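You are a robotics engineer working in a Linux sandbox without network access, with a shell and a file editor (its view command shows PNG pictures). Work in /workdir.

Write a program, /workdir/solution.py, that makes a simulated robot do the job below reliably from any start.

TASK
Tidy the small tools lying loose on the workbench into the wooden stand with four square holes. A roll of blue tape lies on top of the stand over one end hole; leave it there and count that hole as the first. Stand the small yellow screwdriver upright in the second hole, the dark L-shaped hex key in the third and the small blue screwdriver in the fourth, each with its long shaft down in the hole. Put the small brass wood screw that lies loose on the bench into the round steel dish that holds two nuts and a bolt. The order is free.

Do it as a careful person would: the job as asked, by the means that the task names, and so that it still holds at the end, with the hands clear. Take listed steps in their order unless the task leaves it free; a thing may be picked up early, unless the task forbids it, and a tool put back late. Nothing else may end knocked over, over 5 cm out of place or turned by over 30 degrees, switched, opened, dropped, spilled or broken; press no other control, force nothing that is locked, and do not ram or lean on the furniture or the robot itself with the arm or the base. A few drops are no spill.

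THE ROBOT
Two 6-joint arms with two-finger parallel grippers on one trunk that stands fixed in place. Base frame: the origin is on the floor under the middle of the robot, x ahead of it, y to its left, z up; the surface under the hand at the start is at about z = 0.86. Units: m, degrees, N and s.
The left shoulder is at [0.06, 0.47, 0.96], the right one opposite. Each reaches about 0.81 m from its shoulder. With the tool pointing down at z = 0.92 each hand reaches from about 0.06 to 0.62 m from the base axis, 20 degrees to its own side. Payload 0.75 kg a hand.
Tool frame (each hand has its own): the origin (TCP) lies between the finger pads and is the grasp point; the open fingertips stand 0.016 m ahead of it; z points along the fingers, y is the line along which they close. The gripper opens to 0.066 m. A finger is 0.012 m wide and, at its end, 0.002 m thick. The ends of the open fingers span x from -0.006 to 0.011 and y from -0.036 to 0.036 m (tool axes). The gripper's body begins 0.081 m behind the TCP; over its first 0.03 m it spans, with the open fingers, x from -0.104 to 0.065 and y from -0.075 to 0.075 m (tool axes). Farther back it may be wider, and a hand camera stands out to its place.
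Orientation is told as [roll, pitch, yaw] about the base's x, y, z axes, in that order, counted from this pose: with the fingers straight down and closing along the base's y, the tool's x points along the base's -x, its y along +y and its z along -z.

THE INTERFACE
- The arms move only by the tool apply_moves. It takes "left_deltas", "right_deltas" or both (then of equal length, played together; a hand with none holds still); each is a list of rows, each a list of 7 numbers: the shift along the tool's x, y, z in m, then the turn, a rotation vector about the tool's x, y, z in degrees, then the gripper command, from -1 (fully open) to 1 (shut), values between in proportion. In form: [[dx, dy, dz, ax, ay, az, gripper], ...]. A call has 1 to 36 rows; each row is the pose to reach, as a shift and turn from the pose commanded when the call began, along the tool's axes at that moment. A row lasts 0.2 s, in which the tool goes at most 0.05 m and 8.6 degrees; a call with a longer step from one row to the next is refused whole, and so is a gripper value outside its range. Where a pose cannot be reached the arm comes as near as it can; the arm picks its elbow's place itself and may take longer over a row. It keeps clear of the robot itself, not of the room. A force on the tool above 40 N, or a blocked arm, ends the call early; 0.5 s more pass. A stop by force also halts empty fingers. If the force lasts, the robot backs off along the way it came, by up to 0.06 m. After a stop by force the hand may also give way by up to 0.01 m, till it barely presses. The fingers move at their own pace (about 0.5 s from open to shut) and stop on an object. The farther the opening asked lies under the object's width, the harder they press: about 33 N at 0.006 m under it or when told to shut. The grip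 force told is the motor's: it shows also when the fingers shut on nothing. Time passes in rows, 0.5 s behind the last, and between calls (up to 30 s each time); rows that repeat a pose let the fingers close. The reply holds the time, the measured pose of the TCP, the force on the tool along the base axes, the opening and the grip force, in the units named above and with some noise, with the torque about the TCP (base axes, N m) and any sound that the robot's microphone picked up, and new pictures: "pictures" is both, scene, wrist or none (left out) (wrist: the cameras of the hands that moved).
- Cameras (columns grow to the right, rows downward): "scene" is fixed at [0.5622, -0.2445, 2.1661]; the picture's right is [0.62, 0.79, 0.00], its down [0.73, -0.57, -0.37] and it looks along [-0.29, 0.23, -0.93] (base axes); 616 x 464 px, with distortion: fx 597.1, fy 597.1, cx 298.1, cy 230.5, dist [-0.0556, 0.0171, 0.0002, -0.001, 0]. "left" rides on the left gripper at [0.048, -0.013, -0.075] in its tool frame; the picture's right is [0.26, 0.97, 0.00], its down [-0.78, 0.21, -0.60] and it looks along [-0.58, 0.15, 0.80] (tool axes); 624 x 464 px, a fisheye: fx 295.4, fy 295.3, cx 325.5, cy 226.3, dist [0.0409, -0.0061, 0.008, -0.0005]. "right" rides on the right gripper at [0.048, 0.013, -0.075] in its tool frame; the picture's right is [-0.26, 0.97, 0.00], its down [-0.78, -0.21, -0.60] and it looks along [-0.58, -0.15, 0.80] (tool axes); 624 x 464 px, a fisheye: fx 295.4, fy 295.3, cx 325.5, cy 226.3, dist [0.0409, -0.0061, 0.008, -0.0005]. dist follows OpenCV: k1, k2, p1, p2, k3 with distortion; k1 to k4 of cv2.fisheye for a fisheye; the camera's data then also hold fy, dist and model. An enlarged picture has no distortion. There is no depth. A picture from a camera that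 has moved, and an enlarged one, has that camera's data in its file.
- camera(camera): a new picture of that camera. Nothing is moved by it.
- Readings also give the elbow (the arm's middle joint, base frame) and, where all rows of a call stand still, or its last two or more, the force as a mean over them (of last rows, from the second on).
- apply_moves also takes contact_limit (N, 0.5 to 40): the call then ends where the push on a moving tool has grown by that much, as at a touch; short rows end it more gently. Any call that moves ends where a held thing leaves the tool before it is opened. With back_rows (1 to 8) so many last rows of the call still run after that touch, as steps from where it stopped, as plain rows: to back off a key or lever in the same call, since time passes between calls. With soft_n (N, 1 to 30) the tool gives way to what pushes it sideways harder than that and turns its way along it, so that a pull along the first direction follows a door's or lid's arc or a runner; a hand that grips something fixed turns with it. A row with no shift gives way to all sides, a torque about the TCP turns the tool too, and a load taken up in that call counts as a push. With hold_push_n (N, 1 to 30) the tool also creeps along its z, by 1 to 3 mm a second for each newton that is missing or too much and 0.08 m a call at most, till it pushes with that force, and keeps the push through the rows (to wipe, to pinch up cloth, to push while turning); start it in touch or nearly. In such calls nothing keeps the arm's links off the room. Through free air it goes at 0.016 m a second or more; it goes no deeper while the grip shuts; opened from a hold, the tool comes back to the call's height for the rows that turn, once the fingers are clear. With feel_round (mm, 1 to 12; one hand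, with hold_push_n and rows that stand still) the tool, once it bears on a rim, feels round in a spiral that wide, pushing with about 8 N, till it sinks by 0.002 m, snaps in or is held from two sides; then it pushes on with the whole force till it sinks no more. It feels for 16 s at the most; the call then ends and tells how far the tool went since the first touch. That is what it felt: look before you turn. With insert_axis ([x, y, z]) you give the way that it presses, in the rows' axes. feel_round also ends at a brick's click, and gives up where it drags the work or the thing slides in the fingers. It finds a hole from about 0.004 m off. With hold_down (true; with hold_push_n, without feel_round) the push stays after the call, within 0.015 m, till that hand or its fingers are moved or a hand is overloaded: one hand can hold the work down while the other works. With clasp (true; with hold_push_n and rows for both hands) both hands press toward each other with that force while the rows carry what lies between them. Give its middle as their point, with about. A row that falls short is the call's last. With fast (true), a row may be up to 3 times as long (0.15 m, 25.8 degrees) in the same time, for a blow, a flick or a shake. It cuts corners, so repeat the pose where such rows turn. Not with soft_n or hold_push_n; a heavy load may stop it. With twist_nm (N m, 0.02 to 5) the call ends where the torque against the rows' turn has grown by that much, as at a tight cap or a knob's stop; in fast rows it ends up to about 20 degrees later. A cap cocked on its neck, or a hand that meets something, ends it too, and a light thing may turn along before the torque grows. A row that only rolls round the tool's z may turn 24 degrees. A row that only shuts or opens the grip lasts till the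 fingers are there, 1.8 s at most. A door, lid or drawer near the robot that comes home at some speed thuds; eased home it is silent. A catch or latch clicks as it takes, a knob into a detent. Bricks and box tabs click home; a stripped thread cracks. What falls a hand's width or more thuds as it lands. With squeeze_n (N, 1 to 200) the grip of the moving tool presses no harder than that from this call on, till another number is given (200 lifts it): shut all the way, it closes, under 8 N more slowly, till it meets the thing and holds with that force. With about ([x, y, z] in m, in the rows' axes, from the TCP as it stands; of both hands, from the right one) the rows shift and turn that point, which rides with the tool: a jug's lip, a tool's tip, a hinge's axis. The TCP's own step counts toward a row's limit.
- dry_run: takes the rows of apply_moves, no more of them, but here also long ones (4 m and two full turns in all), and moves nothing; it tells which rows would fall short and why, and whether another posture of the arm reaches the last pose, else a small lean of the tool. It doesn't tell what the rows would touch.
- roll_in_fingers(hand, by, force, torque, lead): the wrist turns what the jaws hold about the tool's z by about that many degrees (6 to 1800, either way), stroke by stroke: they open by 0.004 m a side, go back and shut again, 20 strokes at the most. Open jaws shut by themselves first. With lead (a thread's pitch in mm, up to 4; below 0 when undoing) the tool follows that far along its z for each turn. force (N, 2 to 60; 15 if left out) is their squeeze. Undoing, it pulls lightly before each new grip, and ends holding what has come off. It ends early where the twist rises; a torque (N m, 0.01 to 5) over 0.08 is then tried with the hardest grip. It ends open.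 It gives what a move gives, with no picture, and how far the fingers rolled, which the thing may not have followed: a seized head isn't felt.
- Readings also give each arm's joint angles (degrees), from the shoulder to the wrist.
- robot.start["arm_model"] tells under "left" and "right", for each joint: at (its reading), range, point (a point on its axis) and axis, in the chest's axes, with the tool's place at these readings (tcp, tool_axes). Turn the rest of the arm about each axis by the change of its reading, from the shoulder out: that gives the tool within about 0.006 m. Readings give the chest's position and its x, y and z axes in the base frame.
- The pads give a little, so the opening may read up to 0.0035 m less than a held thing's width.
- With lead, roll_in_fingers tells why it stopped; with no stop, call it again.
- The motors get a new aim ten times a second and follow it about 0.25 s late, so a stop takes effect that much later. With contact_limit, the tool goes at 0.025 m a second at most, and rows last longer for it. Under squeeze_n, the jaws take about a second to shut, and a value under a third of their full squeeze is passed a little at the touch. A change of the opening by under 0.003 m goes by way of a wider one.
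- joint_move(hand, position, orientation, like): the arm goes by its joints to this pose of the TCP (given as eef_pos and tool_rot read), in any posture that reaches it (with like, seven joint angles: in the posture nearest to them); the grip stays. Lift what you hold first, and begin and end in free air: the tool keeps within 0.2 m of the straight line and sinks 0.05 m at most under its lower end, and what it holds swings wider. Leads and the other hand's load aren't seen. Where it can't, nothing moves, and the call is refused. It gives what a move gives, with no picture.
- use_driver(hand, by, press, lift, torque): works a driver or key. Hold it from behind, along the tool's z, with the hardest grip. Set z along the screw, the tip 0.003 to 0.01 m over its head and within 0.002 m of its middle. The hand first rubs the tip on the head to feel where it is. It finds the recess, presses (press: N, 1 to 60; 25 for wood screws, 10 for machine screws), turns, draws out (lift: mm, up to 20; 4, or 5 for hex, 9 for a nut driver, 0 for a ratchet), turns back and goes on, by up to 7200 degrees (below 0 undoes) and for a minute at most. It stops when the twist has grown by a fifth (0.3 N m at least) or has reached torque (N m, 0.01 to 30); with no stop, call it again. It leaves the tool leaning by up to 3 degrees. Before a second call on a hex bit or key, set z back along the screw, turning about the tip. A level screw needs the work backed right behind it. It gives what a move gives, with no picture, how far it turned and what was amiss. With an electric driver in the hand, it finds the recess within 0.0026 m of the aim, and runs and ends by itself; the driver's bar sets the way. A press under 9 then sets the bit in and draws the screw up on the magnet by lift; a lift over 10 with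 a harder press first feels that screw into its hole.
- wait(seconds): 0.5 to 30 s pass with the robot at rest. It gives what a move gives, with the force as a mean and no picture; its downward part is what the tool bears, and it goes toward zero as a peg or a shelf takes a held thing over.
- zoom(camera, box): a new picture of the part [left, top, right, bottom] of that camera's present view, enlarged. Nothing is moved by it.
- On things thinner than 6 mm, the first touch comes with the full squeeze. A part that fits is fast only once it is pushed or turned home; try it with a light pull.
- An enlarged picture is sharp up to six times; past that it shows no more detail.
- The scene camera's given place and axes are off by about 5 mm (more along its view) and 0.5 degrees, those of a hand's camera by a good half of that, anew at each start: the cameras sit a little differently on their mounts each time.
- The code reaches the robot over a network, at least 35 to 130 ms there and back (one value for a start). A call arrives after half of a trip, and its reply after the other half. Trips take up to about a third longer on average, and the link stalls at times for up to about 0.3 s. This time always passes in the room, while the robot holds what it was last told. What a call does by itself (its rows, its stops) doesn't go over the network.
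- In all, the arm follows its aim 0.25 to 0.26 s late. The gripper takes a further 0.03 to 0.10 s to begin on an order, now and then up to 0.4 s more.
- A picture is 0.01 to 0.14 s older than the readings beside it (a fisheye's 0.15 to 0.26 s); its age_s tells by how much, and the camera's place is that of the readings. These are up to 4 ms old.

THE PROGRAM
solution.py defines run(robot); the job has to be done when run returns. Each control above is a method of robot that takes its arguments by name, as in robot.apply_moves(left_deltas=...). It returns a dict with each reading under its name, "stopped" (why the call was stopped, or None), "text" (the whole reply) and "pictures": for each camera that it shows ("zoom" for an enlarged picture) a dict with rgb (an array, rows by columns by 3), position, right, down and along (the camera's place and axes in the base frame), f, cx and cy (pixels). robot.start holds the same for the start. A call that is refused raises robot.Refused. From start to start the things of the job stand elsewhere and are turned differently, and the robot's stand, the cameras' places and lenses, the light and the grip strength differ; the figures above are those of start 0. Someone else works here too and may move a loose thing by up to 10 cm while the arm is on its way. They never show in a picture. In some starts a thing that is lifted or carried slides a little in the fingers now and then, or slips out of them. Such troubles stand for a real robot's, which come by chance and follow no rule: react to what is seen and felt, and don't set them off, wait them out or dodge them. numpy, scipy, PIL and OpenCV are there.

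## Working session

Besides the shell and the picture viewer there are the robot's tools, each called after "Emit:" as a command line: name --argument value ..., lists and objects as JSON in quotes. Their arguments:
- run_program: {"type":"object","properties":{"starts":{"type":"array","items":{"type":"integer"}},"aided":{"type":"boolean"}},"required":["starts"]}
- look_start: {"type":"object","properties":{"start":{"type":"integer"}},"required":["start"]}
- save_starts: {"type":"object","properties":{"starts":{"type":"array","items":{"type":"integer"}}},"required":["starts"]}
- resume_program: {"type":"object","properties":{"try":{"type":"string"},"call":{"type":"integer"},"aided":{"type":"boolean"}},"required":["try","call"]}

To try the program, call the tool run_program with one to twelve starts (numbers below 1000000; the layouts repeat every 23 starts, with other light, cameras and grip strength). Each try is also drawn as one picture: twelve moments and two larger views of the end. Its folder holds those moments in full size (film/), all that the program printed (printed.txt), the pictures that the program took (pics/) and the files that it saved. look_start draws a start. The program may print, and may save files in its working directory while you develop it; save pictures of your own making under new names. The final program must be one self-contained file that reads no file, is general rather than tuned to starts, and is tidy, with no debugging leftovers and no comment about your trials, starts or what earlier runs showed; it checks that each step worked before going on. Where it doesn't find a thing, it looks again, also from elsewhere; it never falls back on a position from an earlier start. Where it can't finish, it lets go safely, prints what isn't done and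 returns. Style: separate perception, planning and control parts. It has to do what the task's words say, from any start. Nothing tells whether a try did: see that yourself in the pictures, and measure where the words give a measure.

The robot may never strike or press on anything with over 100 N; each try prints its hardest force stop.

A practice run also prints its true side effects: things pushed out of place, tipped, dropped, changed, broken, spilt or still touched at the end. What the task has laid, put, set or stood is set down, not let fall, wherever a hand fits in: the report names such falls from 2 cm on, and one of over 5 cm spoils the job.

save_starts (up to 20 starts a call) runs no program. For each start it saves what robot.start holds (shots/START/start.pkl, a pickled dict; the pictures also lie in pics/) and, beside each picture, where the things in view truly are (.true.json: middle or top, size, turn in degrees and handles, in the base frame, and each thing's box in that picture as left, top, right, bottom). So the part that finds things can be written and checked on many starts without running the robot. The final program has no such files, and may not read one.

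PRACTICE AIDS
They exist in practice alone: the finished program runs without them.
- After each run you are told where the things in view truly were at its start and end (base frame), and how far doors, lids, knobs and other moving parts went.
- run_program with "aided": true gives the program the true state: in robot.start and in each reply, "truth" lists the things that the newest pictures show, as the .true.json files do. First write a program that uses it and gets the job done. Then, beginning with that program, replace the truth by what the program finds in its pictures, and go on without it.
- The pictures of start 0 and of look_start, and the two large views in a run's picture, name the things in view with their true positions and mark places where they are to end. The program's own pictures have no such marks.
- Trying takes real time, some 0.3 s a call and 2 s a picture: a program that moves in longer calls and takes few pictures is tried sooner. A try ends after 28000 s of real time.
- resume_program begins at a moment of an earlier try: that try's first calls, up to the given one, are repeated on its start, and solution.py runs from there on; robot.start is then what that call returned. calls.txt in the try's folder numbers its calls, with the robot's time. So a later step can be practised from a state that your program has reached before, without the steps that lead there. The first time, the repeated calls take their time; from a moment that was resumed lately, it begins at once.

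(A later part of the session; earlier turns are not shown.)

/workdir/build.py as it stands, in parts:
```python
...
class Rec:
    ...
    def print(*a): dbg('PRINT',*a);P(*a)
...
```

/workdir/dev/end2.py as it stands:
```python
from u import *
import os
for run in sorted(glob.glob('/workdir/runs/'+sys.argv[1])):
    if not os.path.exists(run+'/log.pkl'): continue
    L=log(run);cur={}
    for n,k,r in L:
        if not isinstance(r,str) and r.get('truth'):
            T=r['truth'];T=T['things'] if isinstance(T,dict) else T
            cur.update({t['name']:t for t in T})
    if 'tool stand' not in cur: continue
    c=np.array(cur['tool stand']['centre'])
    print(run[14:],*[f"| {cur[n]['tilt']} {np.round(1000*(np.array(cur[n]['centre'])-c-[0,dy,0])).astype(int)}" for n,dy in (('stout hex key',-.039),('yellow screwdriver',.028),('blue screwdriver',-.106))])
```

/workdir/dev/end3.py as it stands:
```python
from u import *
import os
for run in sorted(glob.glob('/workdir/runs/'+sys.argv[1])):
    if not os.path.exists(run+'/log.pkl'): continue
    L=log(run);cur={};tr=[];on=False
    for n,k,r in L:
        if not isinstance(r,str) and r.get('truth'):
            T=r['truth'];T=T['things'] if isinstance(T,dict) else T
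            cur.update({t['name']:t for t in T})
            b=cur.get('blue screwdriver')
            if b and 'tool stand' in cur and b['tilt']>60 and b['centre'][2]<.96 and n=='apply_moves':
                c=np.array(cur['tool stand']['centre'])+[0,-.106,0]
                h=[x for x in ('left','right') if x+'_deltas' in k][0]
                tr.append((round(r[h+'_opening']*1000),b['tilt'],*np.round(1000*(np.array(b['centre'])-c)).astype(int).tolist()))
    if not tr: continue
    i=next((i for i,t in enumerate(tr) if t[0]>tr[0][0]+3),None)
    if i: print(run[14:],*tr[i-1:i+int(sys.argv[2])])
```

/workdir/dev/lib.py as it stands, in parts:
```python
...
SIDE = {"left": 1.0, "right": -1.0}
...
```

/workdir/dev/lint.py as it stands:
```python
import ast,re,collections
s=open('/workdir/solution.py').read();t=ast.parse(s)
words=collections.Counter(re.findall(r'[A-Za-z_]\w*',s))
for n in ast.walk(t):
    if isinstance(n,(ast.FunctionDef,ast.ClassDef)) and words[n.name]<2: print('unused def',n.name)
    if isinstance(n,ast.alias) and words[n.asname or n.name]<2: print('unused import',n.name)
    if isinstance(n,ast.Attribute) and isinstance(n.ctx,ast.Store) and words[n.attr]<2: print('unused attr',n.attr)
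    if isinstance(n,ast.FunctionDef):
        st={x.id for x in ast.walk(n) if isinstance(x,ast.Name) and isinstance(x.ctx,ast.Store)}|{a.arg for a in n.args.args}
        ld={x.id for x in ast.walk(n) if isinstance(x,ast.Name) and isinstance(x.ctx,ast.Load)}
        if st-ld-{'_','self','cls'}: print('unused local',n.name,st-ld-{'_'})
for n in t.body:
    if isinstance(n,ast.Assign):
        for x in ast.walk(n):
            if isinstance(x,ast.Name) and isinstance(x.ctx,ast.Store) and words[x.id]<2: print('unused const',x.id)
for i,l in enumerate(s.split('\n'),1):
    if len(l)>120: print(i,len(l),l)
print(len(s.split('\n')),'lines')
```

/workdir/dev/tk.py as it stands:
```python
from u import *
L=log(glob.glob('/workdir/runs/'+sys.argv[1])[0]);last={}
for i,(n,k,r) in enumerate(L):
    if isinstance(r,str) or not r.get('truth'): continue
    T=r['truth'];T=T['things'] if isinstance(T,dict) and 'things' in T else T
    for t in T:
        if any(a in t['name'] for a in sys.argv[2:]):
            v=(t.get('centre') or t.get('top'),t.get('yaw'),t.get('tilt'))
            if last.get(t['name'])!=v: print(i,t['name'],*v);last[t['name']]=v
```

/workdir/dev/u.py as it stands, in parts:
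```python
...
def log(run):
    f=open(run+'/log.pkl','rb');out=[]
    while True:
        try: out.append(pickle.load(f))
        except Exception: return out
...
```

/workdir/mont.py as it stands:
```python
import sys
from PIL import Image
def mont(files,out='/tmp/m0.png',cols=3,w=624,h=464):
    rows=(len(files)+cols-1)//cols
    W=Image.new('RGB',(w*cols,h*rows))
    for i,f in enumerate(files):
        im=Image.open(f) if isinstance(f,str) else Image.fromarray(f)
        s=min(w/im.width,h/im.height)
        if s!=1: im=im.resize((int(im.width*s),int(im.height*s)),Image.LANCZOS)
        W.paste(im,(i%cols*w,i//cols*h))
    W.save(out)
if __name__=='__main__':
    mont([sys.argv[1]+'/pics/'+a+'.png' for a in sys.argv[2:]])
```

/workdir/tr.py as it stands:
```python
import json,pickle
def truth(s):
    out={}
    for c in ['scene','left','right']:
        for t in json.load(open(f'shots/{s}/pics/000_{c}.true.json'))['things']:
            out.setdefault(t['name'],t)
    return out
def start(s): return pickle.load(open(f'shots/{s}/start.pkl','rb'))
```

Emit:
run_program --starts '[170,120,74,121,122,123]' --aided true

```text
start 170: the program ran to its end; ended at 464 s after 263 calls; force stops 0; side effects: none; picture: runs/020_start170/film.png
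truly, at the start (base frame, m): blue screwdriver middle [0.399, -0.31, 0.868], turned 8.0 degrees; fourth hole of the tool stand top [0.45, -0.076, 0.872], turned -90.0 degrees; stout hex key middle [0.354, 0.027, 0.863], turned 116.0 degrees; third hole of the tool stand top [0.45, -0.009, 0.872], turned -90.0 degrees; yellow screwdriver middle [0.307, 0.224, 0.87], turned -126.0 degrees; second hole of the tool stand top [0.45, 0.058, 0.872], turned -90.0 degrees; brass wood screw middle [0.553, 0.191, 0.863], turned -177.0 degrees; steel parts dish middle [0.332, 0.441, 0.881], turned -50.0 degrees; insulating tape middle [0.45, 0.125, 0.959], turned -90.0 degrees; tool stand middle [0.45, 0.03, 0.905], turned -90.0 degrees; nut middle [0.33, 0.418, 0.878], turned -40.0 degrees; nut middle [0.31, 0.439, 0.878], turned -45.0 degrees; bolt middle [0.349, 0.455, 0.883], turned -50.0 degrees; nail middle [0.555, -0.13, 0.946], slid to 0.0 (shut 0.0, open 0.029); oilstone middle [0.552, 0.33, 0.876], turned -90.0 degrees; left screw middle [0.555, 0.095, 0.917], turned to -1080.0 degrees (shut -1080.0, open 0.0)
truly, at the end (base frame, m): blue screwdriver middle [0.444, -0.07, 0.949], turned -51.0 degrees; stout hex key middle [0.455, 0.004, 0.918], turned -13.0 degrees; third hole of the tool stand top [0.45, -0.009, 0.872], turned -90.0 degrees; yellow screwdriver middle [0.446, 0.057, 0.943], turned -26.0 degrees; brass wood screw middle [0.312, 0.459, 0.877], turned -39.0 degrees; steel parts dish middle [0.332, 0.441, 0.881], turned -50.0 degrees; vice jaw middle [0.253, -0.73, 0.93], slid to 0.0 (shut 0.0, open 0.08); vice screw bar middle [0.178, -0.73, 0.906], turned to 0.0 degrees (shut 0.0, open 200.0); big screwdriver middle [0.255, 0.692, 0.896], turned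 -172.0 degrees; split chisel handle middle [0.215, 0.721, 0.884], turned 6.0 degrees; oak chisel middle [0.288, 0.766, 0.901], turned 21.0 degrees; ash tool handle middle [0.163, 0.782, 0.896], turned -78.0 degrees; long chisel middle [0.298, 0.692, 0.887], turned 180.0 degrees; wide chisel middle [0.285, 0.746, 0.882], turned 178.0 degrees; stubby screwdriver middle [0.191, 0.818, 0.886], turned 97.0 degrees; orange pliers middle [0.311, 0.794, 0.899], turned -155.0 degrees
truly, parts that move: nail slides from 0 (shut) to 29 (open) mm: 0 at the start, 0 to 0 on the way, 0 at the end; left screw turns from -1080 (shut) to 0 (open) degrees: -1080 at the start, -1080 to -1080 on the way, -1080 at the end; right screw turns from -1080 (shut) to 0 (open) degrees: 0 at the start, 0 to 0 on the way, 0 at the end; vice jaw slides from 0 (shut) to 80 (open) mm: 0 at the start, 0 to 0 on the way, 0 at the end; vice screw bar turns from 0 (shut) to 200 (open) degrees: 0 at the start, 0 to 0 on the way, 0 at the end; left screw thread slides from -8 (shut) to 0 (open) mm: -7.5 at the start, -7.5 to -7.5 on the way, -7.5 at the end
Everything is put away.

start 120: the program ran to its end; ended at 525 s after 306 calls; force stops 0; side effects: none; picture: runs/020_start120/film.png
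truly, at the start (base frame, m): blue screwdriver middle [0.352, -0.412, 0.868], turned -33.0 degrees; fourth hole of the tool stand top [0.4, -0.126, 0.872], turned -90.0 degrees; stout hex key middle [0.258, -0.051, 0.863], turned 93.0 degrees; third hole of the tool stand top [0.4, -0.059, 0.872], turned -90.0 degrees; yellow screwdriver middle [0.263, 0.135, 0.87], turned 127.0 degrees; second hole of the tool stand top [0.4, 0.008, 0.872], turned -90.0 degrees; brass wood screw middle [0.418, 0.188, 0.863], turned -144.0 degrees; steel parts dish middle [0.33, 0.433, 0.881], turned 5.0 degrees; insulating tape middle [0.4, 0.075, 0.959], turned -90.0 degrees; tool stand middle [0.4, -0.02, 0.905], turned -90.0 degrees; left screw middle [0.505, 0.045, 0.917], turned to -1080.0 degrees (shut -1080.0, open 0.0); oilstone middle [0.502, 0.28, 0.876], turned -90.0 degrees; nail middle [0.505, -0.18, 0.946], slid to 0.0 (shut 0.0, open 0.029); nut middle [0.32, 0.414, 0.878], turned 10.0 degrees; nut middle [0.347, 0.419, 0.878], turned 15.0 degrees; beech block with a brass plate middle [0.505, 0.005, 0.883], turned -90.0 degrees
truly, at the end (base frame, m): blue screwdriver middle [0.394, -0.12, 0.949], turned -71.0 degrees; stout hex key middle [0.395, -0.047, 0.918], turned 48.0 degrees; third hole of the tool stand top [0.4, -0.059, 0.872], turned -90.0 degrees; yellow screwdriver middle [0.396, 0.009, 0.944], turned 0.0 degrees; brass wood screw middle [0.301, 0.426, 0.877], turned 115.0 degrees; steel parts dish middle [0.33, 0.433, 0.881], turned 5.0 degrees; vice jaw middle [0.203, -0.78, 0.93], slid to 0.0 (shut 0.0, open 0.08); big screwdriver middle [0.205, 0.642, 0.896], turned -172.0 degrees; oak chisel middle [0.238, 0.716, 0.901], turned 21.0 degrees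; orange pliers middle [0.261, 0.744, 0.899], turned -155.0 degrees; maroon screwdriver middle [0.226, 0.662, 0.889], turned -172.0 degrees; orange pliers handle middle [0.244, 0.744, 0.898], turned to 0.0 degrees (shut 0.0, open 28.0); rusty bolster middle [0.262, 0.776, 0.906], turned 179.0 degrees; long chisel middle [0.248, 0.642, 0.887], turned 180.0 degrees; tool tub middle [0.234, 0.75, 0.902], turned -90.0 degrees; wide chisel middle [0.235, 0.696, 0.882], turned 178.0 degrees
truly, parts that move: left screw turns from -1080 (shut) to 0 (open) degrees: -1080 at the start, -1080 to -1080 on the way, -1080 at the end; nail slides from 0 (shut) to 29 (open) mm: 0 at the start, 0 to 0 on the way, 0 at the end; right screw turns from -1080 (shut) to 0 (open) degrees: 0 at the start, 0 to 0 on the way, 0 at the end; vice jaw slides from 0 (shut) to 80 (open) mm: 0 at the start, 0 to 0 on the way, 0 at the end; orange pliers handle turns from 0 (shut) to 28 (open) degrees: 0 at the start, 0 to 0 on the way, 0 at the end; left screw thread slides from -8 (shut) to 0 (open) mm: -7.5 at the start, -7.5 to -7.5 on the way, -7.5 at the end; vice screw bar turns from 0 (shut) to 200 (open) degrees: 0 at the start, 0 to 0 on the way, 0 at the end
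Everything is put away.

start 74: the program ran to its end; ended at 445 s after 267 calls; force stops 0; side effects: none; picture: runs/020_start74/film.png
truly, at the start (base frame, m): blue screwdriver middle [0.352, -0.412, 0.868], turned -33.0 degrees; fourth hole of the tool stand top [0.4, -0.126, 0.872], turned -90.0 degrees; stout hex key middle [0.258, -0.051, 0.863], turned 93.0 degrees; third hole of the tool stand top [0.4, -0.059, 0.872], turned -90.0 degrees; yellow screwdriver middle [0.263, 0.135, 0.87], turned 127.0 degrees; brass wood screw middle [0.418, 0.188, 0.863], turned -144.0 degrees; steel parts dish middle [0.33, 0.433, 0.881], turned 5.0 degrees; insulating tape middle [0.4, 0.075, 0.959], turned -90.0 degrees; tool stand middle [0.4, -0.02, 0.905], turned -90.0 degrees; nail middle [0.505, -0.18, 0.946], slid to 0.0 (shut 0.0, open 0.029); right screw middle [0.505, -0.035, 0.909], turned to 0.0 degrees (shut -1080.0, open 0.0); left screw middle [0.505, 0.045, 0.917], turned to -1080.0 degrees (shut -1080.0, open 0.0); beech block with a brass plate middle [0.505, 0.005, 0.883], turned -90.0 degrees; pine block middle [0.505, -0.235, 0.895], turned -90.0 degrees; oilstone middle [0.502, 0.28, 0.876], turned -90.0 degrees; nut middle [0.32, 0.414, 0.878], turned 10.0 degrees
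truly, at the end (base frame, m): blue screwdriver middle [0.394, -0.125, 0.949], turned -8.0 degrees; fourth hole of the tool stand top [0.4, -0.126, 0.872], turned -90.0 degrees; stout hex key middle [0.407, -0.047, 0.918], turned -12.0 degrees; third hole of the tool stand top [0.4, -0.059, 0.872], turned -90.0 degrees; yellow screwdriver middle [0.396, 0.006, 0.944], turned 0.0 degrees; brass wood screw middle [0.3, 0.42, 0.877], turned -100.0 degrees; steel parts dish middle [0.33, 0.433, 0.881], turned 5.0 degrees; vice jaw middle [0.202, -0.78, 0.93], slid to 0.0 (shut 0.0, open 0.08); big screwdriver middle [0.205, 0.642, 0.896], turned -172.0 degrees; oak chisel middle [0.238, 0.716, 0.901], turned 21.0 degrees; orange pliers middle [0.262, 0.744, 0.899], turned -155.0 degrees; rusty bolster middle [0.262, 0.776, 0.906], turned 179.0 degrees; long chisel middle [0.248, 0.642, 0.887], turned 180.0 degrees; tool tub middle [0.234, 0.75, 0.902], turned -90.0 degrees; wide chisel middle [0.235, 0.696, 0.882], turned 178.0 degrees; vice screw bar middle [0.128, -0.78, 0.906], turned to 0.0 degrees (shut 0.0, open 200.0)
truly, parts that move: nail slides from 0 (shut) to 29 (open) mm: 0 at the start, 0 to 0 on the way, 0 at the end; right screw turns from -1080 (shut) to 0 (open) degrees: 0 at the start, 0 to 0 on the way, 0 at the end; left screw turns from -1080 (shut) to 0 (open) degrees: -1080 at the start, -1080 to -1080 on the way, -1080 at the end; vice jaw slides from 0 (shut) to 80 (open) mm: 0 at the start, 0 to 0 on the way, 0 at the end; orange pliers handle turns from 0 (shut) to 28 (open) degrees: 0 at the start, 0 to 0 on the way, 0 at the end; left screw thread slides from -8 (shut) to 0 (open) mm: -7.5 at the start, -7.5 to -7.5 on the way, -7.5 at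 the end; vice screw bar turns from 0 (shut) to 200 (open) degrees: 0 at the start, 0 to 0 on the way, 0 at the end
Everything is put away.

start 121: the program ran to its end; ended at 451 s after 258 calls; force stops 0; side effects: none; picture: runs/020_start121/film.png
truly, at the start (base frame, m): blue screwdriver middle [0.309, -0.316, 0.868], turned 0.0 degrees; fourth hole of the tool stand top [0.45, -0.076, 0.872], turned -90.0 degrees; stout hex key middle [0.32, 0.028, 0.863], turned -84.0 degrees; third hole of the tool stand top [0.45, -0.009, 0.872], turned -90.0 degrees; yellow screwdriver middle [0.341, 0.204, 0.87], turned -124.0 degrees; second hole of the tool stand top [0.45, 0.058, 0.872], turned -90.0 degrees; brass wood screw middle [0.462, 0.242, 0.863], turned -43.0 degrees; steel parts dish middle [0.371, 0.493, 0.881], turned -148.0 degrees; tool stand middle [0.45, 0.03, 0.905], turned -90.0 degrees; insulating tape middle [0.45, 0.125, 0.959], turned -90.0 degrees; right screw middle [0.555, 0.015, 0.909], turned to 0.0 degrees (shut -1080.0, open 0.0); pine block middle [0.555, -0.185, 0.895], turned -90.0 degrees; left screw middle [0.555, 0.095, 0.917], turned to -1080.0 degrees (shut -1080.0, open 0.0); beech block with a brass plate middle [0.555, 0.055, 0.883], turned -90.0 degrees; bolt middle [0.383, 0.474, 0.883], turned -148.0 degrees; nut middle [0.349, 0.498, 0.878], turned -138.0 degrees
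truly, at the end (base frame, m): blue screwdriver middle [0.444, -0.075, 0.949], turned 7.0 degrees; fourth hole of the tool stand top [0.45, -0.076, 0.872], turned -90.0 degrees; stout hex key middle [0.46, 0.001, 0.919], turned -36.0 degrees; third hole of the tool stand top [0.45, -0.009, 0.872], turned -90.0 degrees; yellow screwdriver middle [0.446, 0.057, 0.944], turned -12.0 degrees; brass wood screw middle [0.399, 0.509, 0.877], turned -40.0 degrees; steel parts dish middle [0.371, 0.493, 0.881], turned -148.0 degrees; vice jaw middle [0.252, -0.73, 0.93], slid to 0.0 (shut 0.0, open 0.08); vice screw bar middle [0.178, -0.73, 0.906], turned to 0.0 degrees (shut 0.0, open 200.0); big screwdriver middle [0.255, 0.692, 0.896], turned -172.0 degrees; split chisel handle middle [0.215, 0.721, 0.884], turned 6.0 degrees; oak chisel middle [0.288, 0.766, 0.901], turned 21.0 degrees; maroon screwdriver middle [0.276, 0.712, 0.889], turned -172.0 degrees; long chisel middle [0.298, 0.692, 0.887], turned 180.0 degrees; ash tool handle middle [0.163, 0.782, 0.896], turned -78.0 degrees; wide chisel middle [0.285, 0.746, 0.882], turned 178.0 degrees
truly, parts that move: right screw turns from -1080 (shut) to 0 (open) degrees: 0 at the start, 0 to 0 on the way, 0 at the end; left screw turns from -1080 (shut) to 0 (open) degrees: -1080 at the start, -1080 to -1080 on the way, -1080 at the end; nail slides from 0 (shut) to 29 (open) mm: 0 at the start, 0 to 0 on the way, 0 at the end; left screw thread slides from -8 (shut) to 0 (open) mm: -7.5 at the start, -7.5 to -7.5 on the way, -7.5 at the end; vice jaw slides from 0 (shut) to 80 (open) mm: 0 at the start, 0 to 0 on the way, 0 at the end; vice screw bar turns from 0 (shut) to 200 (open) degrees: 0 at the start, 0 to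 0 on the way, 0 at the end
Everything is put away.

start 122: the program ran to its end; ended at 546 s after 310 calls; force stops 0; side effects: none; picture: runs/020_start122/film.png
truly, at the start (base frame, m): blue screwdriver middle [0.394, -0.242, 0.868], turned -16.0 degrees; stout hex key middle [0.384, 0.041, 0.863], turned 42.0 degrees; third hole of the tool stand top [0.5, 0.041, 0.872], turned -90.0 degrees; yellow screwdriver middle [0.388, 0.297, 0.87], turned -165.0 degrees; second hole of the tool stand top [0.5, 0.108, 0.872], turned -90.0 degrees; brass wood screw middle [0.494, 0.292, 0.863], turned -139.0 degrees; steel parts dish middle [0.411, 0.443, 0.881], turned 108.0 degrees; insulating tape middle [0.5, 0.175, 0.959], turned -90.0 degrees; tool stand middle [0.5, 0.08, 0.905], turned -90.0 degrees; nail middle [0.605, -0.08, 0.946], slid to 0.0 (shut 0.0, open 0.029); bolt middle [0.39, 0.436, 0.883], turned 108.0 degrees; bent pin middle [0.615, -0.138, 0.937], turned -90.0 degrees; nut middle [0.432, 0.437, 0.878], turned 113.0 degrees; right screw middle [0.605, 0.065, 0.909], turned to 0.0 degrees (shut -1080.0, open 0.0); pine block middle [0.605, -0.135, 0.895], turned -90.0 degrees; nut middle [0.421, 0.463, 0.878], turned 118.0 degrees
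truly, at the end (base frame, m): blue screwdriver middle [0.494, -0.027, 0.949], turned 5.0 degrees; stout hex key middle [0.506, 0.054, 0.918], turned 23.0 degrees; third hole of the tool stand top [0.5, 0.041, 0.872], turned -90.0 degrees; yellow screwdriver middle [0.496, 0.11, 0.944], turned 23.0 degrees; brass wood screw middle [0.413, 0.434, 0.877], turned -61.0 degrees; steel parts dish middle [0.411, 0.443, 0.881], turned 108.0 degrees; vice jaw middle [0.302, -0.68, 0.93], slid to 0.0 (shut 0.0, open 0.08); vice screw bar middle [0.228, -0.68, 0.906], turned to 0.0 degrees (shut 0.0, open 200.0); big screwdriver middle [0.305, 0.742, 0.896], turned -172.0 degrees; split chisel handle middle [0.265, 0.771, 0.884], turned 6.0 degrees; long chisel middle [0.348, 0.742, 0.887], turned 180.0 degrees; maroon screwdriver middle [0.327, 0.762, 0.889], turned -172.0 degrees; ash tool handle middle [0.213, 0.832, 0.896], turned -78.0 degrees; oak chisel middle [0.338, 0.816, 0.901], turned 21.0 degrees; wide chisel middle [0.335, 0.796, 0.882], turned 178.0 degrees; orange pliers middle [0.362, 0.844, 0.899], turned -155.0 degrees
truly, parts that move: nail slides from 0 (shut) to 29 (open) mm: 0 at the start, 0 to 0 on the way, 0 at the end; right screw turns from -1080 (shut) to 0 (open) degrees: 0 at the start, 0 to 0 on the way, 0 at the end; left screw turns from -1080 (shut) to 0 (open) degrees: -1080 at the start, -1080 to -1080 on the way, -1080 at the end; left screw thread slides from -8 (shut) to 0 (open) mm: -7.5 at the start, -7.5 to -7.5 on the way, -7.5 at the end; vice jaw slides from 0 (shut) to 80 (open) mm: 0 at the start, 0 to 0 on the way, 0 at the end; vice screw bar turns from 0 (shut) to 200 (open) degrees: 0 at the start, 0 to 0 on the way, 0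 at the end
Everything is put away.

start 123: the program ran to its end; ended at 509 s after 290 calls; force stops 0; side effects: none; picture: runs/020_start123/film.png
truly, at the start (base frame, m): blue screwdriver middle [0.27, -0.24, 0.868], turned 91.0 degrees; fourth hole of the tool stand top [0.4, -0.076, 0.872], turned -90.0 degrees; stout hex key middle [0.286, 0.024, 0.863], turned -8.0 degrees; third hole of the tool stand top [0.4, -0.009, 0.872], turned -90.0 degrees; yellow screwdriver middle [0.25, 0.139, 0.87], turned 55.0 degrees; second hole of the tool stand top [0.4, 0.058, 0.872], turned -90.0 degrees; brass wood screw middle [0.371, 0.264, 0.863], turned -42.0 degrees; steel parts dish middle [0.317, 0.403, 0.881], turned -129.0 degrees; insulating tape middle [0.4, 0.125, 0.959], turned -90.0 degrees; tool stand middle [0.4, 0.03, 0.905], turned -90.0 degrees; nail middle [0.505, -0.13, 0.946], slid to 0.0 (shut 0.0, open 0.029); left screw middle [0.505, 0.095, 0.917], turned to -1080.0 degrees (shut -1080.0, open 0.0); right screw middle [0.505, 0.015, 0.909], turned to 0.0 degrees (shut -1080.0, open 0.0); bolt middle [0.334, 0.389, 0.883], turned -129.0 degrees; nut middle [0.295, 0.401, 0.878], turned -119.0 degrees; beech block with a brass plate middle [0.505, 0.055, 0.883], turned -90.0 degrees
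truly, at the end (base frame, m): blue screwdriver middle [0.394, -0.079, 0.949], turned -2.0 degrees; fourth hole of the tool stand top [0.4, -0.076, 0.872], turned -90.0 degrees; stout hex key middle [0.407, 0.004, 0.918], turned -12.0 degrees; third hole of the tool stand top [0.4, -0.009, 0.872], turned -90.0 degrees; yellow screwdriver middle [0.396, 0.058, 0.944], turned 21.0 degrees; second hole of the tool stand top [0.4, 0.058, 0.872], turned -90.0 degrees; brass wood screw middle [0.335, 0.427, 0.877], turned -120.0 degrees; steel parts dish middle [0.317, 0.403, 0.881], turned -129.0 degrees; vice jaw middle [0.203, -0.73, 0.93], slid to 0.0 (shut 0.0, open 0.08); big screwdriver middle [0.205, 0.692, 0.896], turned -172.0 degrees; maroon screwdriver middle [0.226, 0.712, 0.889], turned -172.0 degrees; oak chisel middle [0.238, 0.766, 0.901], turned 21.0 degrees; vice screw bar middle [0.128, -0.73, 0.906], turned to 0.0 degrees (shut 0.0, open 200.0); long chisel middle [0.248, 0.692, 0.887], turned 180.0 degrees; orange pliers middle [0.261, 0.794, 0.899], turned -155.0 degrees; orange pliers handle middle [0.244, 0.794, 0.898], turned to 0.0 degrees (shut 0.0, open 28.0)
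truly, parts that move: nail slides from 0 (shut) to 29 (open) mm: 0 at the start, 0 to 0 on the way, 0 at the end; left screw turns from -1080 (shut) to 0 (open) degrees: -1080 at the start, -1080 to -1080 on the way, -1080 at the end; right screw turns from -1080 (shut) to 0 (open) degrees: 0 at the start, 0 to 0 on the way, 0 at the end; vice jaw slides from 0 (shut) to 80 (open) mm: 0 at the start, 0 to 0 on the way, 0 at the end; vice screw bar turns from 0 (shut) to 200 (open) degrees: 0 at the start, 0 to 0 on the way, 0 at the end; orange pliers handle turns from 0 (shut) to 28 (open) degrees: 0 at the start, 0 to 0 on the way, 0 at the end; left screw thread slides from -8 (shut) to 0 (open) mm: -7.5 at the start, -7.5 to -7.5 on the way, -7.5 at the end
Everything is put away.
```

```bash
cd /workdir && python dev/end2.py '020_*'; python dev/end3.py '020_*' 2; grep -h -B1 leaned runs/020_*/dbg.txt | grep -v '^--' | cut -c1-100 | paste - -; python dev/tk.py 020_start170 yellow | tail -8; for s in 170 120 74 121 122 123; do python dev/tk.py 020_start$s "insulating" | wc -l; done
```

```text
020_start120 | 90 [-5 12 13] | 92 [-4  1 39] | 92 [-6  6 44]
020_start121 | 84 [10 10 14] | 94 [-4 -1 39] | 93 [-6  1 44]
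020_start122 | 90 [ 6 13 13] | 93 [-4  2 39] | 93 [-6 -1 44]
020_start123 | 81 [ 7 13 13] | 93 [-4  0 39] | 93 [-6 -3 44]
020_start170 | 79 [ 5 13 13] | 96 [-4 -1 38] | 94 [-6  6 44]
020_start74 | 82 [ 7 12 13] | 94 [-4 -2 39] | 93 [-6  1 44]
020_start120 (16, 91, -6, 1, 46) (23, 92, -6, 2, 44) (40, 92, -6, 6, 44)
020_start121 (16, 93, -5, 1, 44) (23, 93, -6, 1, 44) (40, 93, -6, 1, 44)
020_start122 (16, 93, -6, -1, 44) (23, 93, -6, -1, 44) (40, 93, -6, -1, 44)
020_start123 (16, 93, -5, -3, 46) (23, 93, -6, -3, 44) (40, 93, -6, -3, 44)
020_start170 (16, 93, -4, 0, 44) (23, 94, -6, 2, 44) (40, 94, -6, 6, 44)
020_start74 (16, 93, -5, 1, 44) (23, 93, -6, 1, 44) (40, 93, -6, 1, 44)
[186] in 0.077 [-1.182  0.243 -0.287] [1.5, 4.0, 6.3]	[187] leaned [5.0, 10.5, 4.2]
[239] in 0.077 [ 0.15  -0.6    0.633] [0.9, 4.3, 5.8]	[240] leaned [3.2, 2.0, 5.1]
[133] in 0.077 [-1.411 -1.225 -0.815] [-0.9, 1.2, 3.4]	[134] leaned [4.9, -6.7, 3.1]
[188] in 0.077 [-1.534  0.598  0.725] [-0.2, 1.0, 5.3]	[189] leaned [8.1, 10.8, 1.3]
[176] in 0.077 [-0.199  0.986 -1.383] [0.3, -1.8, 5.3]	[177] leaned [11.1, -16.8, -0.8]
[241] in 0.077 [-0.6   -1.085 -0.391] [0.5, 2.1, 4.4]	[242] leaned [9.9, 19.3, 0.1]
[165] in 0.077 [-0.942  0.477 -0.794] [0.4, -2.7, 5.7]	[166] leaned [1.4, -8.4, 5.7]
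[223] in 0.077 [ 0.796 -1.988 -0.254] [-1.8, 0.0, 4.8]	[224] leaned [1.3, -0.8, 4.2]
[132] in 0.077 [ 0.575 -2.211 -0.456] [0.3, -2.9, 5.8]	[133] leaned [6.1, -9.4, 0.8]
[195] in 0.077 [-1.357  1.052 -0.269] [-0.3, 1.0, 5.5]	[196] leaned [3.2, 4.9, 3.6]
[145] in 0.077 [-0.338  1.01   0.004] [0.9, 3.3, 5.8]	[146] leaned [2.0, 3.5, 5.2]
[200] in 0.077 [-0.38   1.367  0.191] [-0.7, 0.8, 6.6]	[201] leaned [2.1, 2.4, 5.8]
128 yellow screwdriver [0.45, 0.055, 0.953] -55.0 91
129 yellow screwdriver [0.45, 0.056, 0.952] -55.0 91
130 yellow screwdriver [0.45, 0.055, 0.949] -55.0 91
131 yellow screwdriver [0.45, 0.055, 0.948] -56.0 91
132 yellow screwdriver [0.45, 0.055, 0.944] -55.0 91
133 yellow screwdriver [0.448, 0.055, 0.945] -22.0 93
134 yellow screwdriver [0.446, 0.057, 0.943] -25.0 96
196 yellow screwdriver [0.446, 0.057, 0.943] -26.0 96
1
1
1
1
1
1
```

```bash
cd /workdir && cat > dev/w4.py <<'E'
from u import *
for run in sorted(glob.glob('/workdir/runs/'+sys.argv[1])):
    L=log(run);F=[(round(float(np.linalg.norm(r[h+'_contact_force'])),1),i,h[0]) for i,(n,k,r) in enumerate(L) if n=='apply_moves' and not isinstance(r,str) for h in SIDE if h+'_deltas' in k]
    print(run[14:],sorted(F)[::-1][:7])
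L=log('/workdir/runs/020_start122')
for i in range(166,182):
    n,k,r=L[i]
    if n=='apply_moves' and 'left_deltas' in k: print(i,r['left_contact_force'],r['left_opening'],r['left_joint angles'])
E
python dev/w4.py '020_*'
```

```text
020_start120 [(26.8, 21, 'r'), (26.2, 67, 'l'), (26.1, 66, 'l'), (25.9, 61, 'l'), (24.0, 6, 'r'), (23.9, 174, 'r'), (23.4, 83, 'l')]
020_start121 [(27.7, 21, 'r'), (24.1, 21, 'l'), (23.6, 175, 'l'), (23.6, 6, 'l'), (23.5, 9, 'r'), (23.2, 178, 'r'), (22.9, 24, 'l')]
020_start122 [(35.0, 62, 'l'), (34.7, 67, 'l'), (33.3, 76, 'l'), (33.3, 63, 'l'), (29.1, 74, 'l'), (28.4, 228, 'r'), (28.1, 21, 'l')]
020_start123 [(25.8, 21, 'l'), (25.2, 24, 'r'), (24.1, 21, 'r'), (22.5, 44, 'l'), (22.4, 9, 'l'), (22.2, 6, 'l'), (22.0, 24, 'l')]
020_start170 [(34.9, 222, 'l'), (27.0, 234, 'l'), (26.4, 21, 'l'), (25.0, 225, 'l'), (24.7, 79, 'l'), (22.6, 21, 'r'), (22.4, 235, 'l')]
020_start74 [(30.7, 65, 'l'), (28.9, 61, 'l'), (26.7, 24, 'r'), (26.5, 108, 'r'), (26.3, 21, 'r'), (25.9, 21, 'l'), (24.5, 71, 'l')]
167 [0.9, -3.9, 6.4] 0.0165 [53.8, 15.7, 0.0, 81.0, -50.8, 53.6, -102.9]
169 [-12.0, 15.7, -6.8] 0.0165 [53.8, 16.0, 0.0, 80.3, -49.5, 54.4, -104.5]
170 [-3.2, 2.8, 0.9] 0.0165 [53.6, 16.8, 0.0, 85.0, -52.4, 50.4, -98.5]
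172 [2.3, -3.3, 7.2] 0.0165 [53.8, 18.6, 0.0, 89.7, -57.5, 47.6, -91.1]
173 [0.0, -2.4, 5.9] 0.0165 [53.8, 19.3, 0.0, 91.3, -58.8, 46.5, -88.8]
174 [0.5, -3.1, 6.0] 0.0165 [53.8, 19.5, 0.0, 91.6, -59.0, 46.2, -88.4]
175 [1.7, -3.7, 5.6] 0.0165 [53.7, 19.6, 0.0, 91.7, -59.3, 46.0, -88.1]
176 [0.3, -1.8, 5.3] 0.0165 [53.7, 19.9, 0.0, 91.9, -59.6, 45.9, -87.6]
177 [11.1, -16.8, -0.8] 0.0165 [54.7, 19.8, 0.0, 94.4, -64.5, 46.1, -82.7]
178 [10.2, -14.2, -0.9] 0.0236 [54.7, 19.8, 0.0, 94.5, -64.5, 46.1, -82.3]
179 [8.2, -11.5, -2.5] 0.0405 [54.7, 19.7, 0.0, 94.6, -64.6, 46.1, -82.3]
180 [11.4, -16.3, -1.3] 0.0405 [55.7, 18.3, 0.0, 94.8, -63.2, 47.6, -83.7]
181 [9.7, -15.6, 0.4] 0.0405 [60.3, 12.2, 0.0, 95.8, -60.1, 53.3, -86.8]
```

```bash
cd /workdir && grep -H STOP runs/*/dbg.txt | cut -c1-330 | tail -12; cat > dev/w5.py <<'E'
from u import *
import os
out=[]
for run in sorted(glob.glob('/workdir/runs/0[12]*')):
    if not os.path.exists(run+'/log.pkl'): continue
    L=log(run);F=[(round(float(np.linalg.norm(r[h+'_contact_force'])),1),run[14:],i,h[0],r[h+'_contact_force'],np.round(r[h+'_joint angles']).astype(int).tolist()) for i,(n,k,r) in enumerate(L) if n=='apply_moves' and not isinstance(r,str) for h in SIDE if h+'_deltas' in k]
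    out.append(max(F))
for o in sorted(out)[::-1][:10]: print(*o)
print(len(out))
E
python dev/w5.py
```

```text
runs/007_start0/dbg.txt:[89] STOP ['stops so far: 1, the hardest at 40 N', 'stopped in row 1 (right hand): the force on the tool passed its limit at 40 N (the readings are from after the stop); the commanded pose is now the measured one']
runs/008_start6/dbg.txt:[170] STOP ['stops so far: 1, the hardest at 40 N', 'stopped in row 1 (right hand): the force on the tool passed its limit at 40 N (the readings are from after the stop); the commanded pose is now the measured one']
runs/009_start4/dbg.txt:[345] STOP ['stopped in row 1 (left hand): the held thing left the tool; the commanded pose is now the measured one']
runs/009_start6/dbg.txt:[146] STOP ['stops so far: 1, the hardest at 40 N', 'stopped in row 1 (right hand): the force on the tool passed its limit at 40 N (the readings are from after the stop); the commanded pose is now the measured one']
runs/010_start21/dbg.txt:[196] STOP ['stops so far: 1, the hardest at 40 N', 'stopped in row 1 (right hand): the force on the tool passed its limit at 40 N (the readings are from after the stop); the commanded pose is now the measured one']
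runs/011_start47/dbg.txt:[96] STOP ['stopped in row 17 (left hand): the held thing left the tool; the commanded pose is now the measured one']
runs/015_start83/dbg.txt:[60] STOP ['stopped in row 11 (right hand): the held thing left the tool; the commanded pose is now the measured one']
runs/015_start98/dbg.txt:[63] STOP ['stopped in row 10 (right hand): the held thing left the tool; the commanded pose is now the measured one']
runs/017_start109/dbg.txt:[102] STOP ['stopped in row 11 (left hand): the held thing left the tool; the commanded pose is now the measured one']
35.8 015_start99 66 l [18.8, -30.4, 0.8] [58, 49, 0, 46, -2, 92, -30]
35.0 020_start122 62 l [-17.1, 29.7, -7.3] [58, 48, 0, 38, -2, 101, -31]
34.9 020_start170 222 l [-28.4, 19.4, -5.7] [31, 54, 0, 31, -3, 98, -150]
33.8 010_start32 203 l [29.0, -17.2, 2.4] [30, 54, 0, 31, -2, 98, -151]
33.6 012_start73 139 l [16.0, -28.8, 6.5] [60, 37, 0, 48, -52, 66, 67]
32.5 019_start147 206 l [-27.9, 12.7, -10.9] [24, 44, 0, 33, -2, 99, -138]
31.2 017_start109 141 l [13.9, -27.8, 2.2] [61, 42, 0, 50, -51, 66, -108]
30.8 012_start70 59 l [-16.5, 25.2, -6.4] [54, 43, 0, 48, 1, 101, -6]
30.8 010_start27 156 l [16.7, -24.7, 7.6] [57, 31, 0, 54, -39, 58, -128]
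30.7 020_start74 65 l [8.7, -29.4, 1.1] [74, 43, 0, 52, -62, 75, -91]
49
```

```bash
cd /workdir && python build.py final && python dev/lint.py; md5sum solution.py; cp solution.py dev/solution_021.py; grep -c "dbg\|truth\|open(" solution.py
```

```text
1900 lines
f2f9448eebd77d9939b6e4f2a6a7b43d  solution.py
0
```

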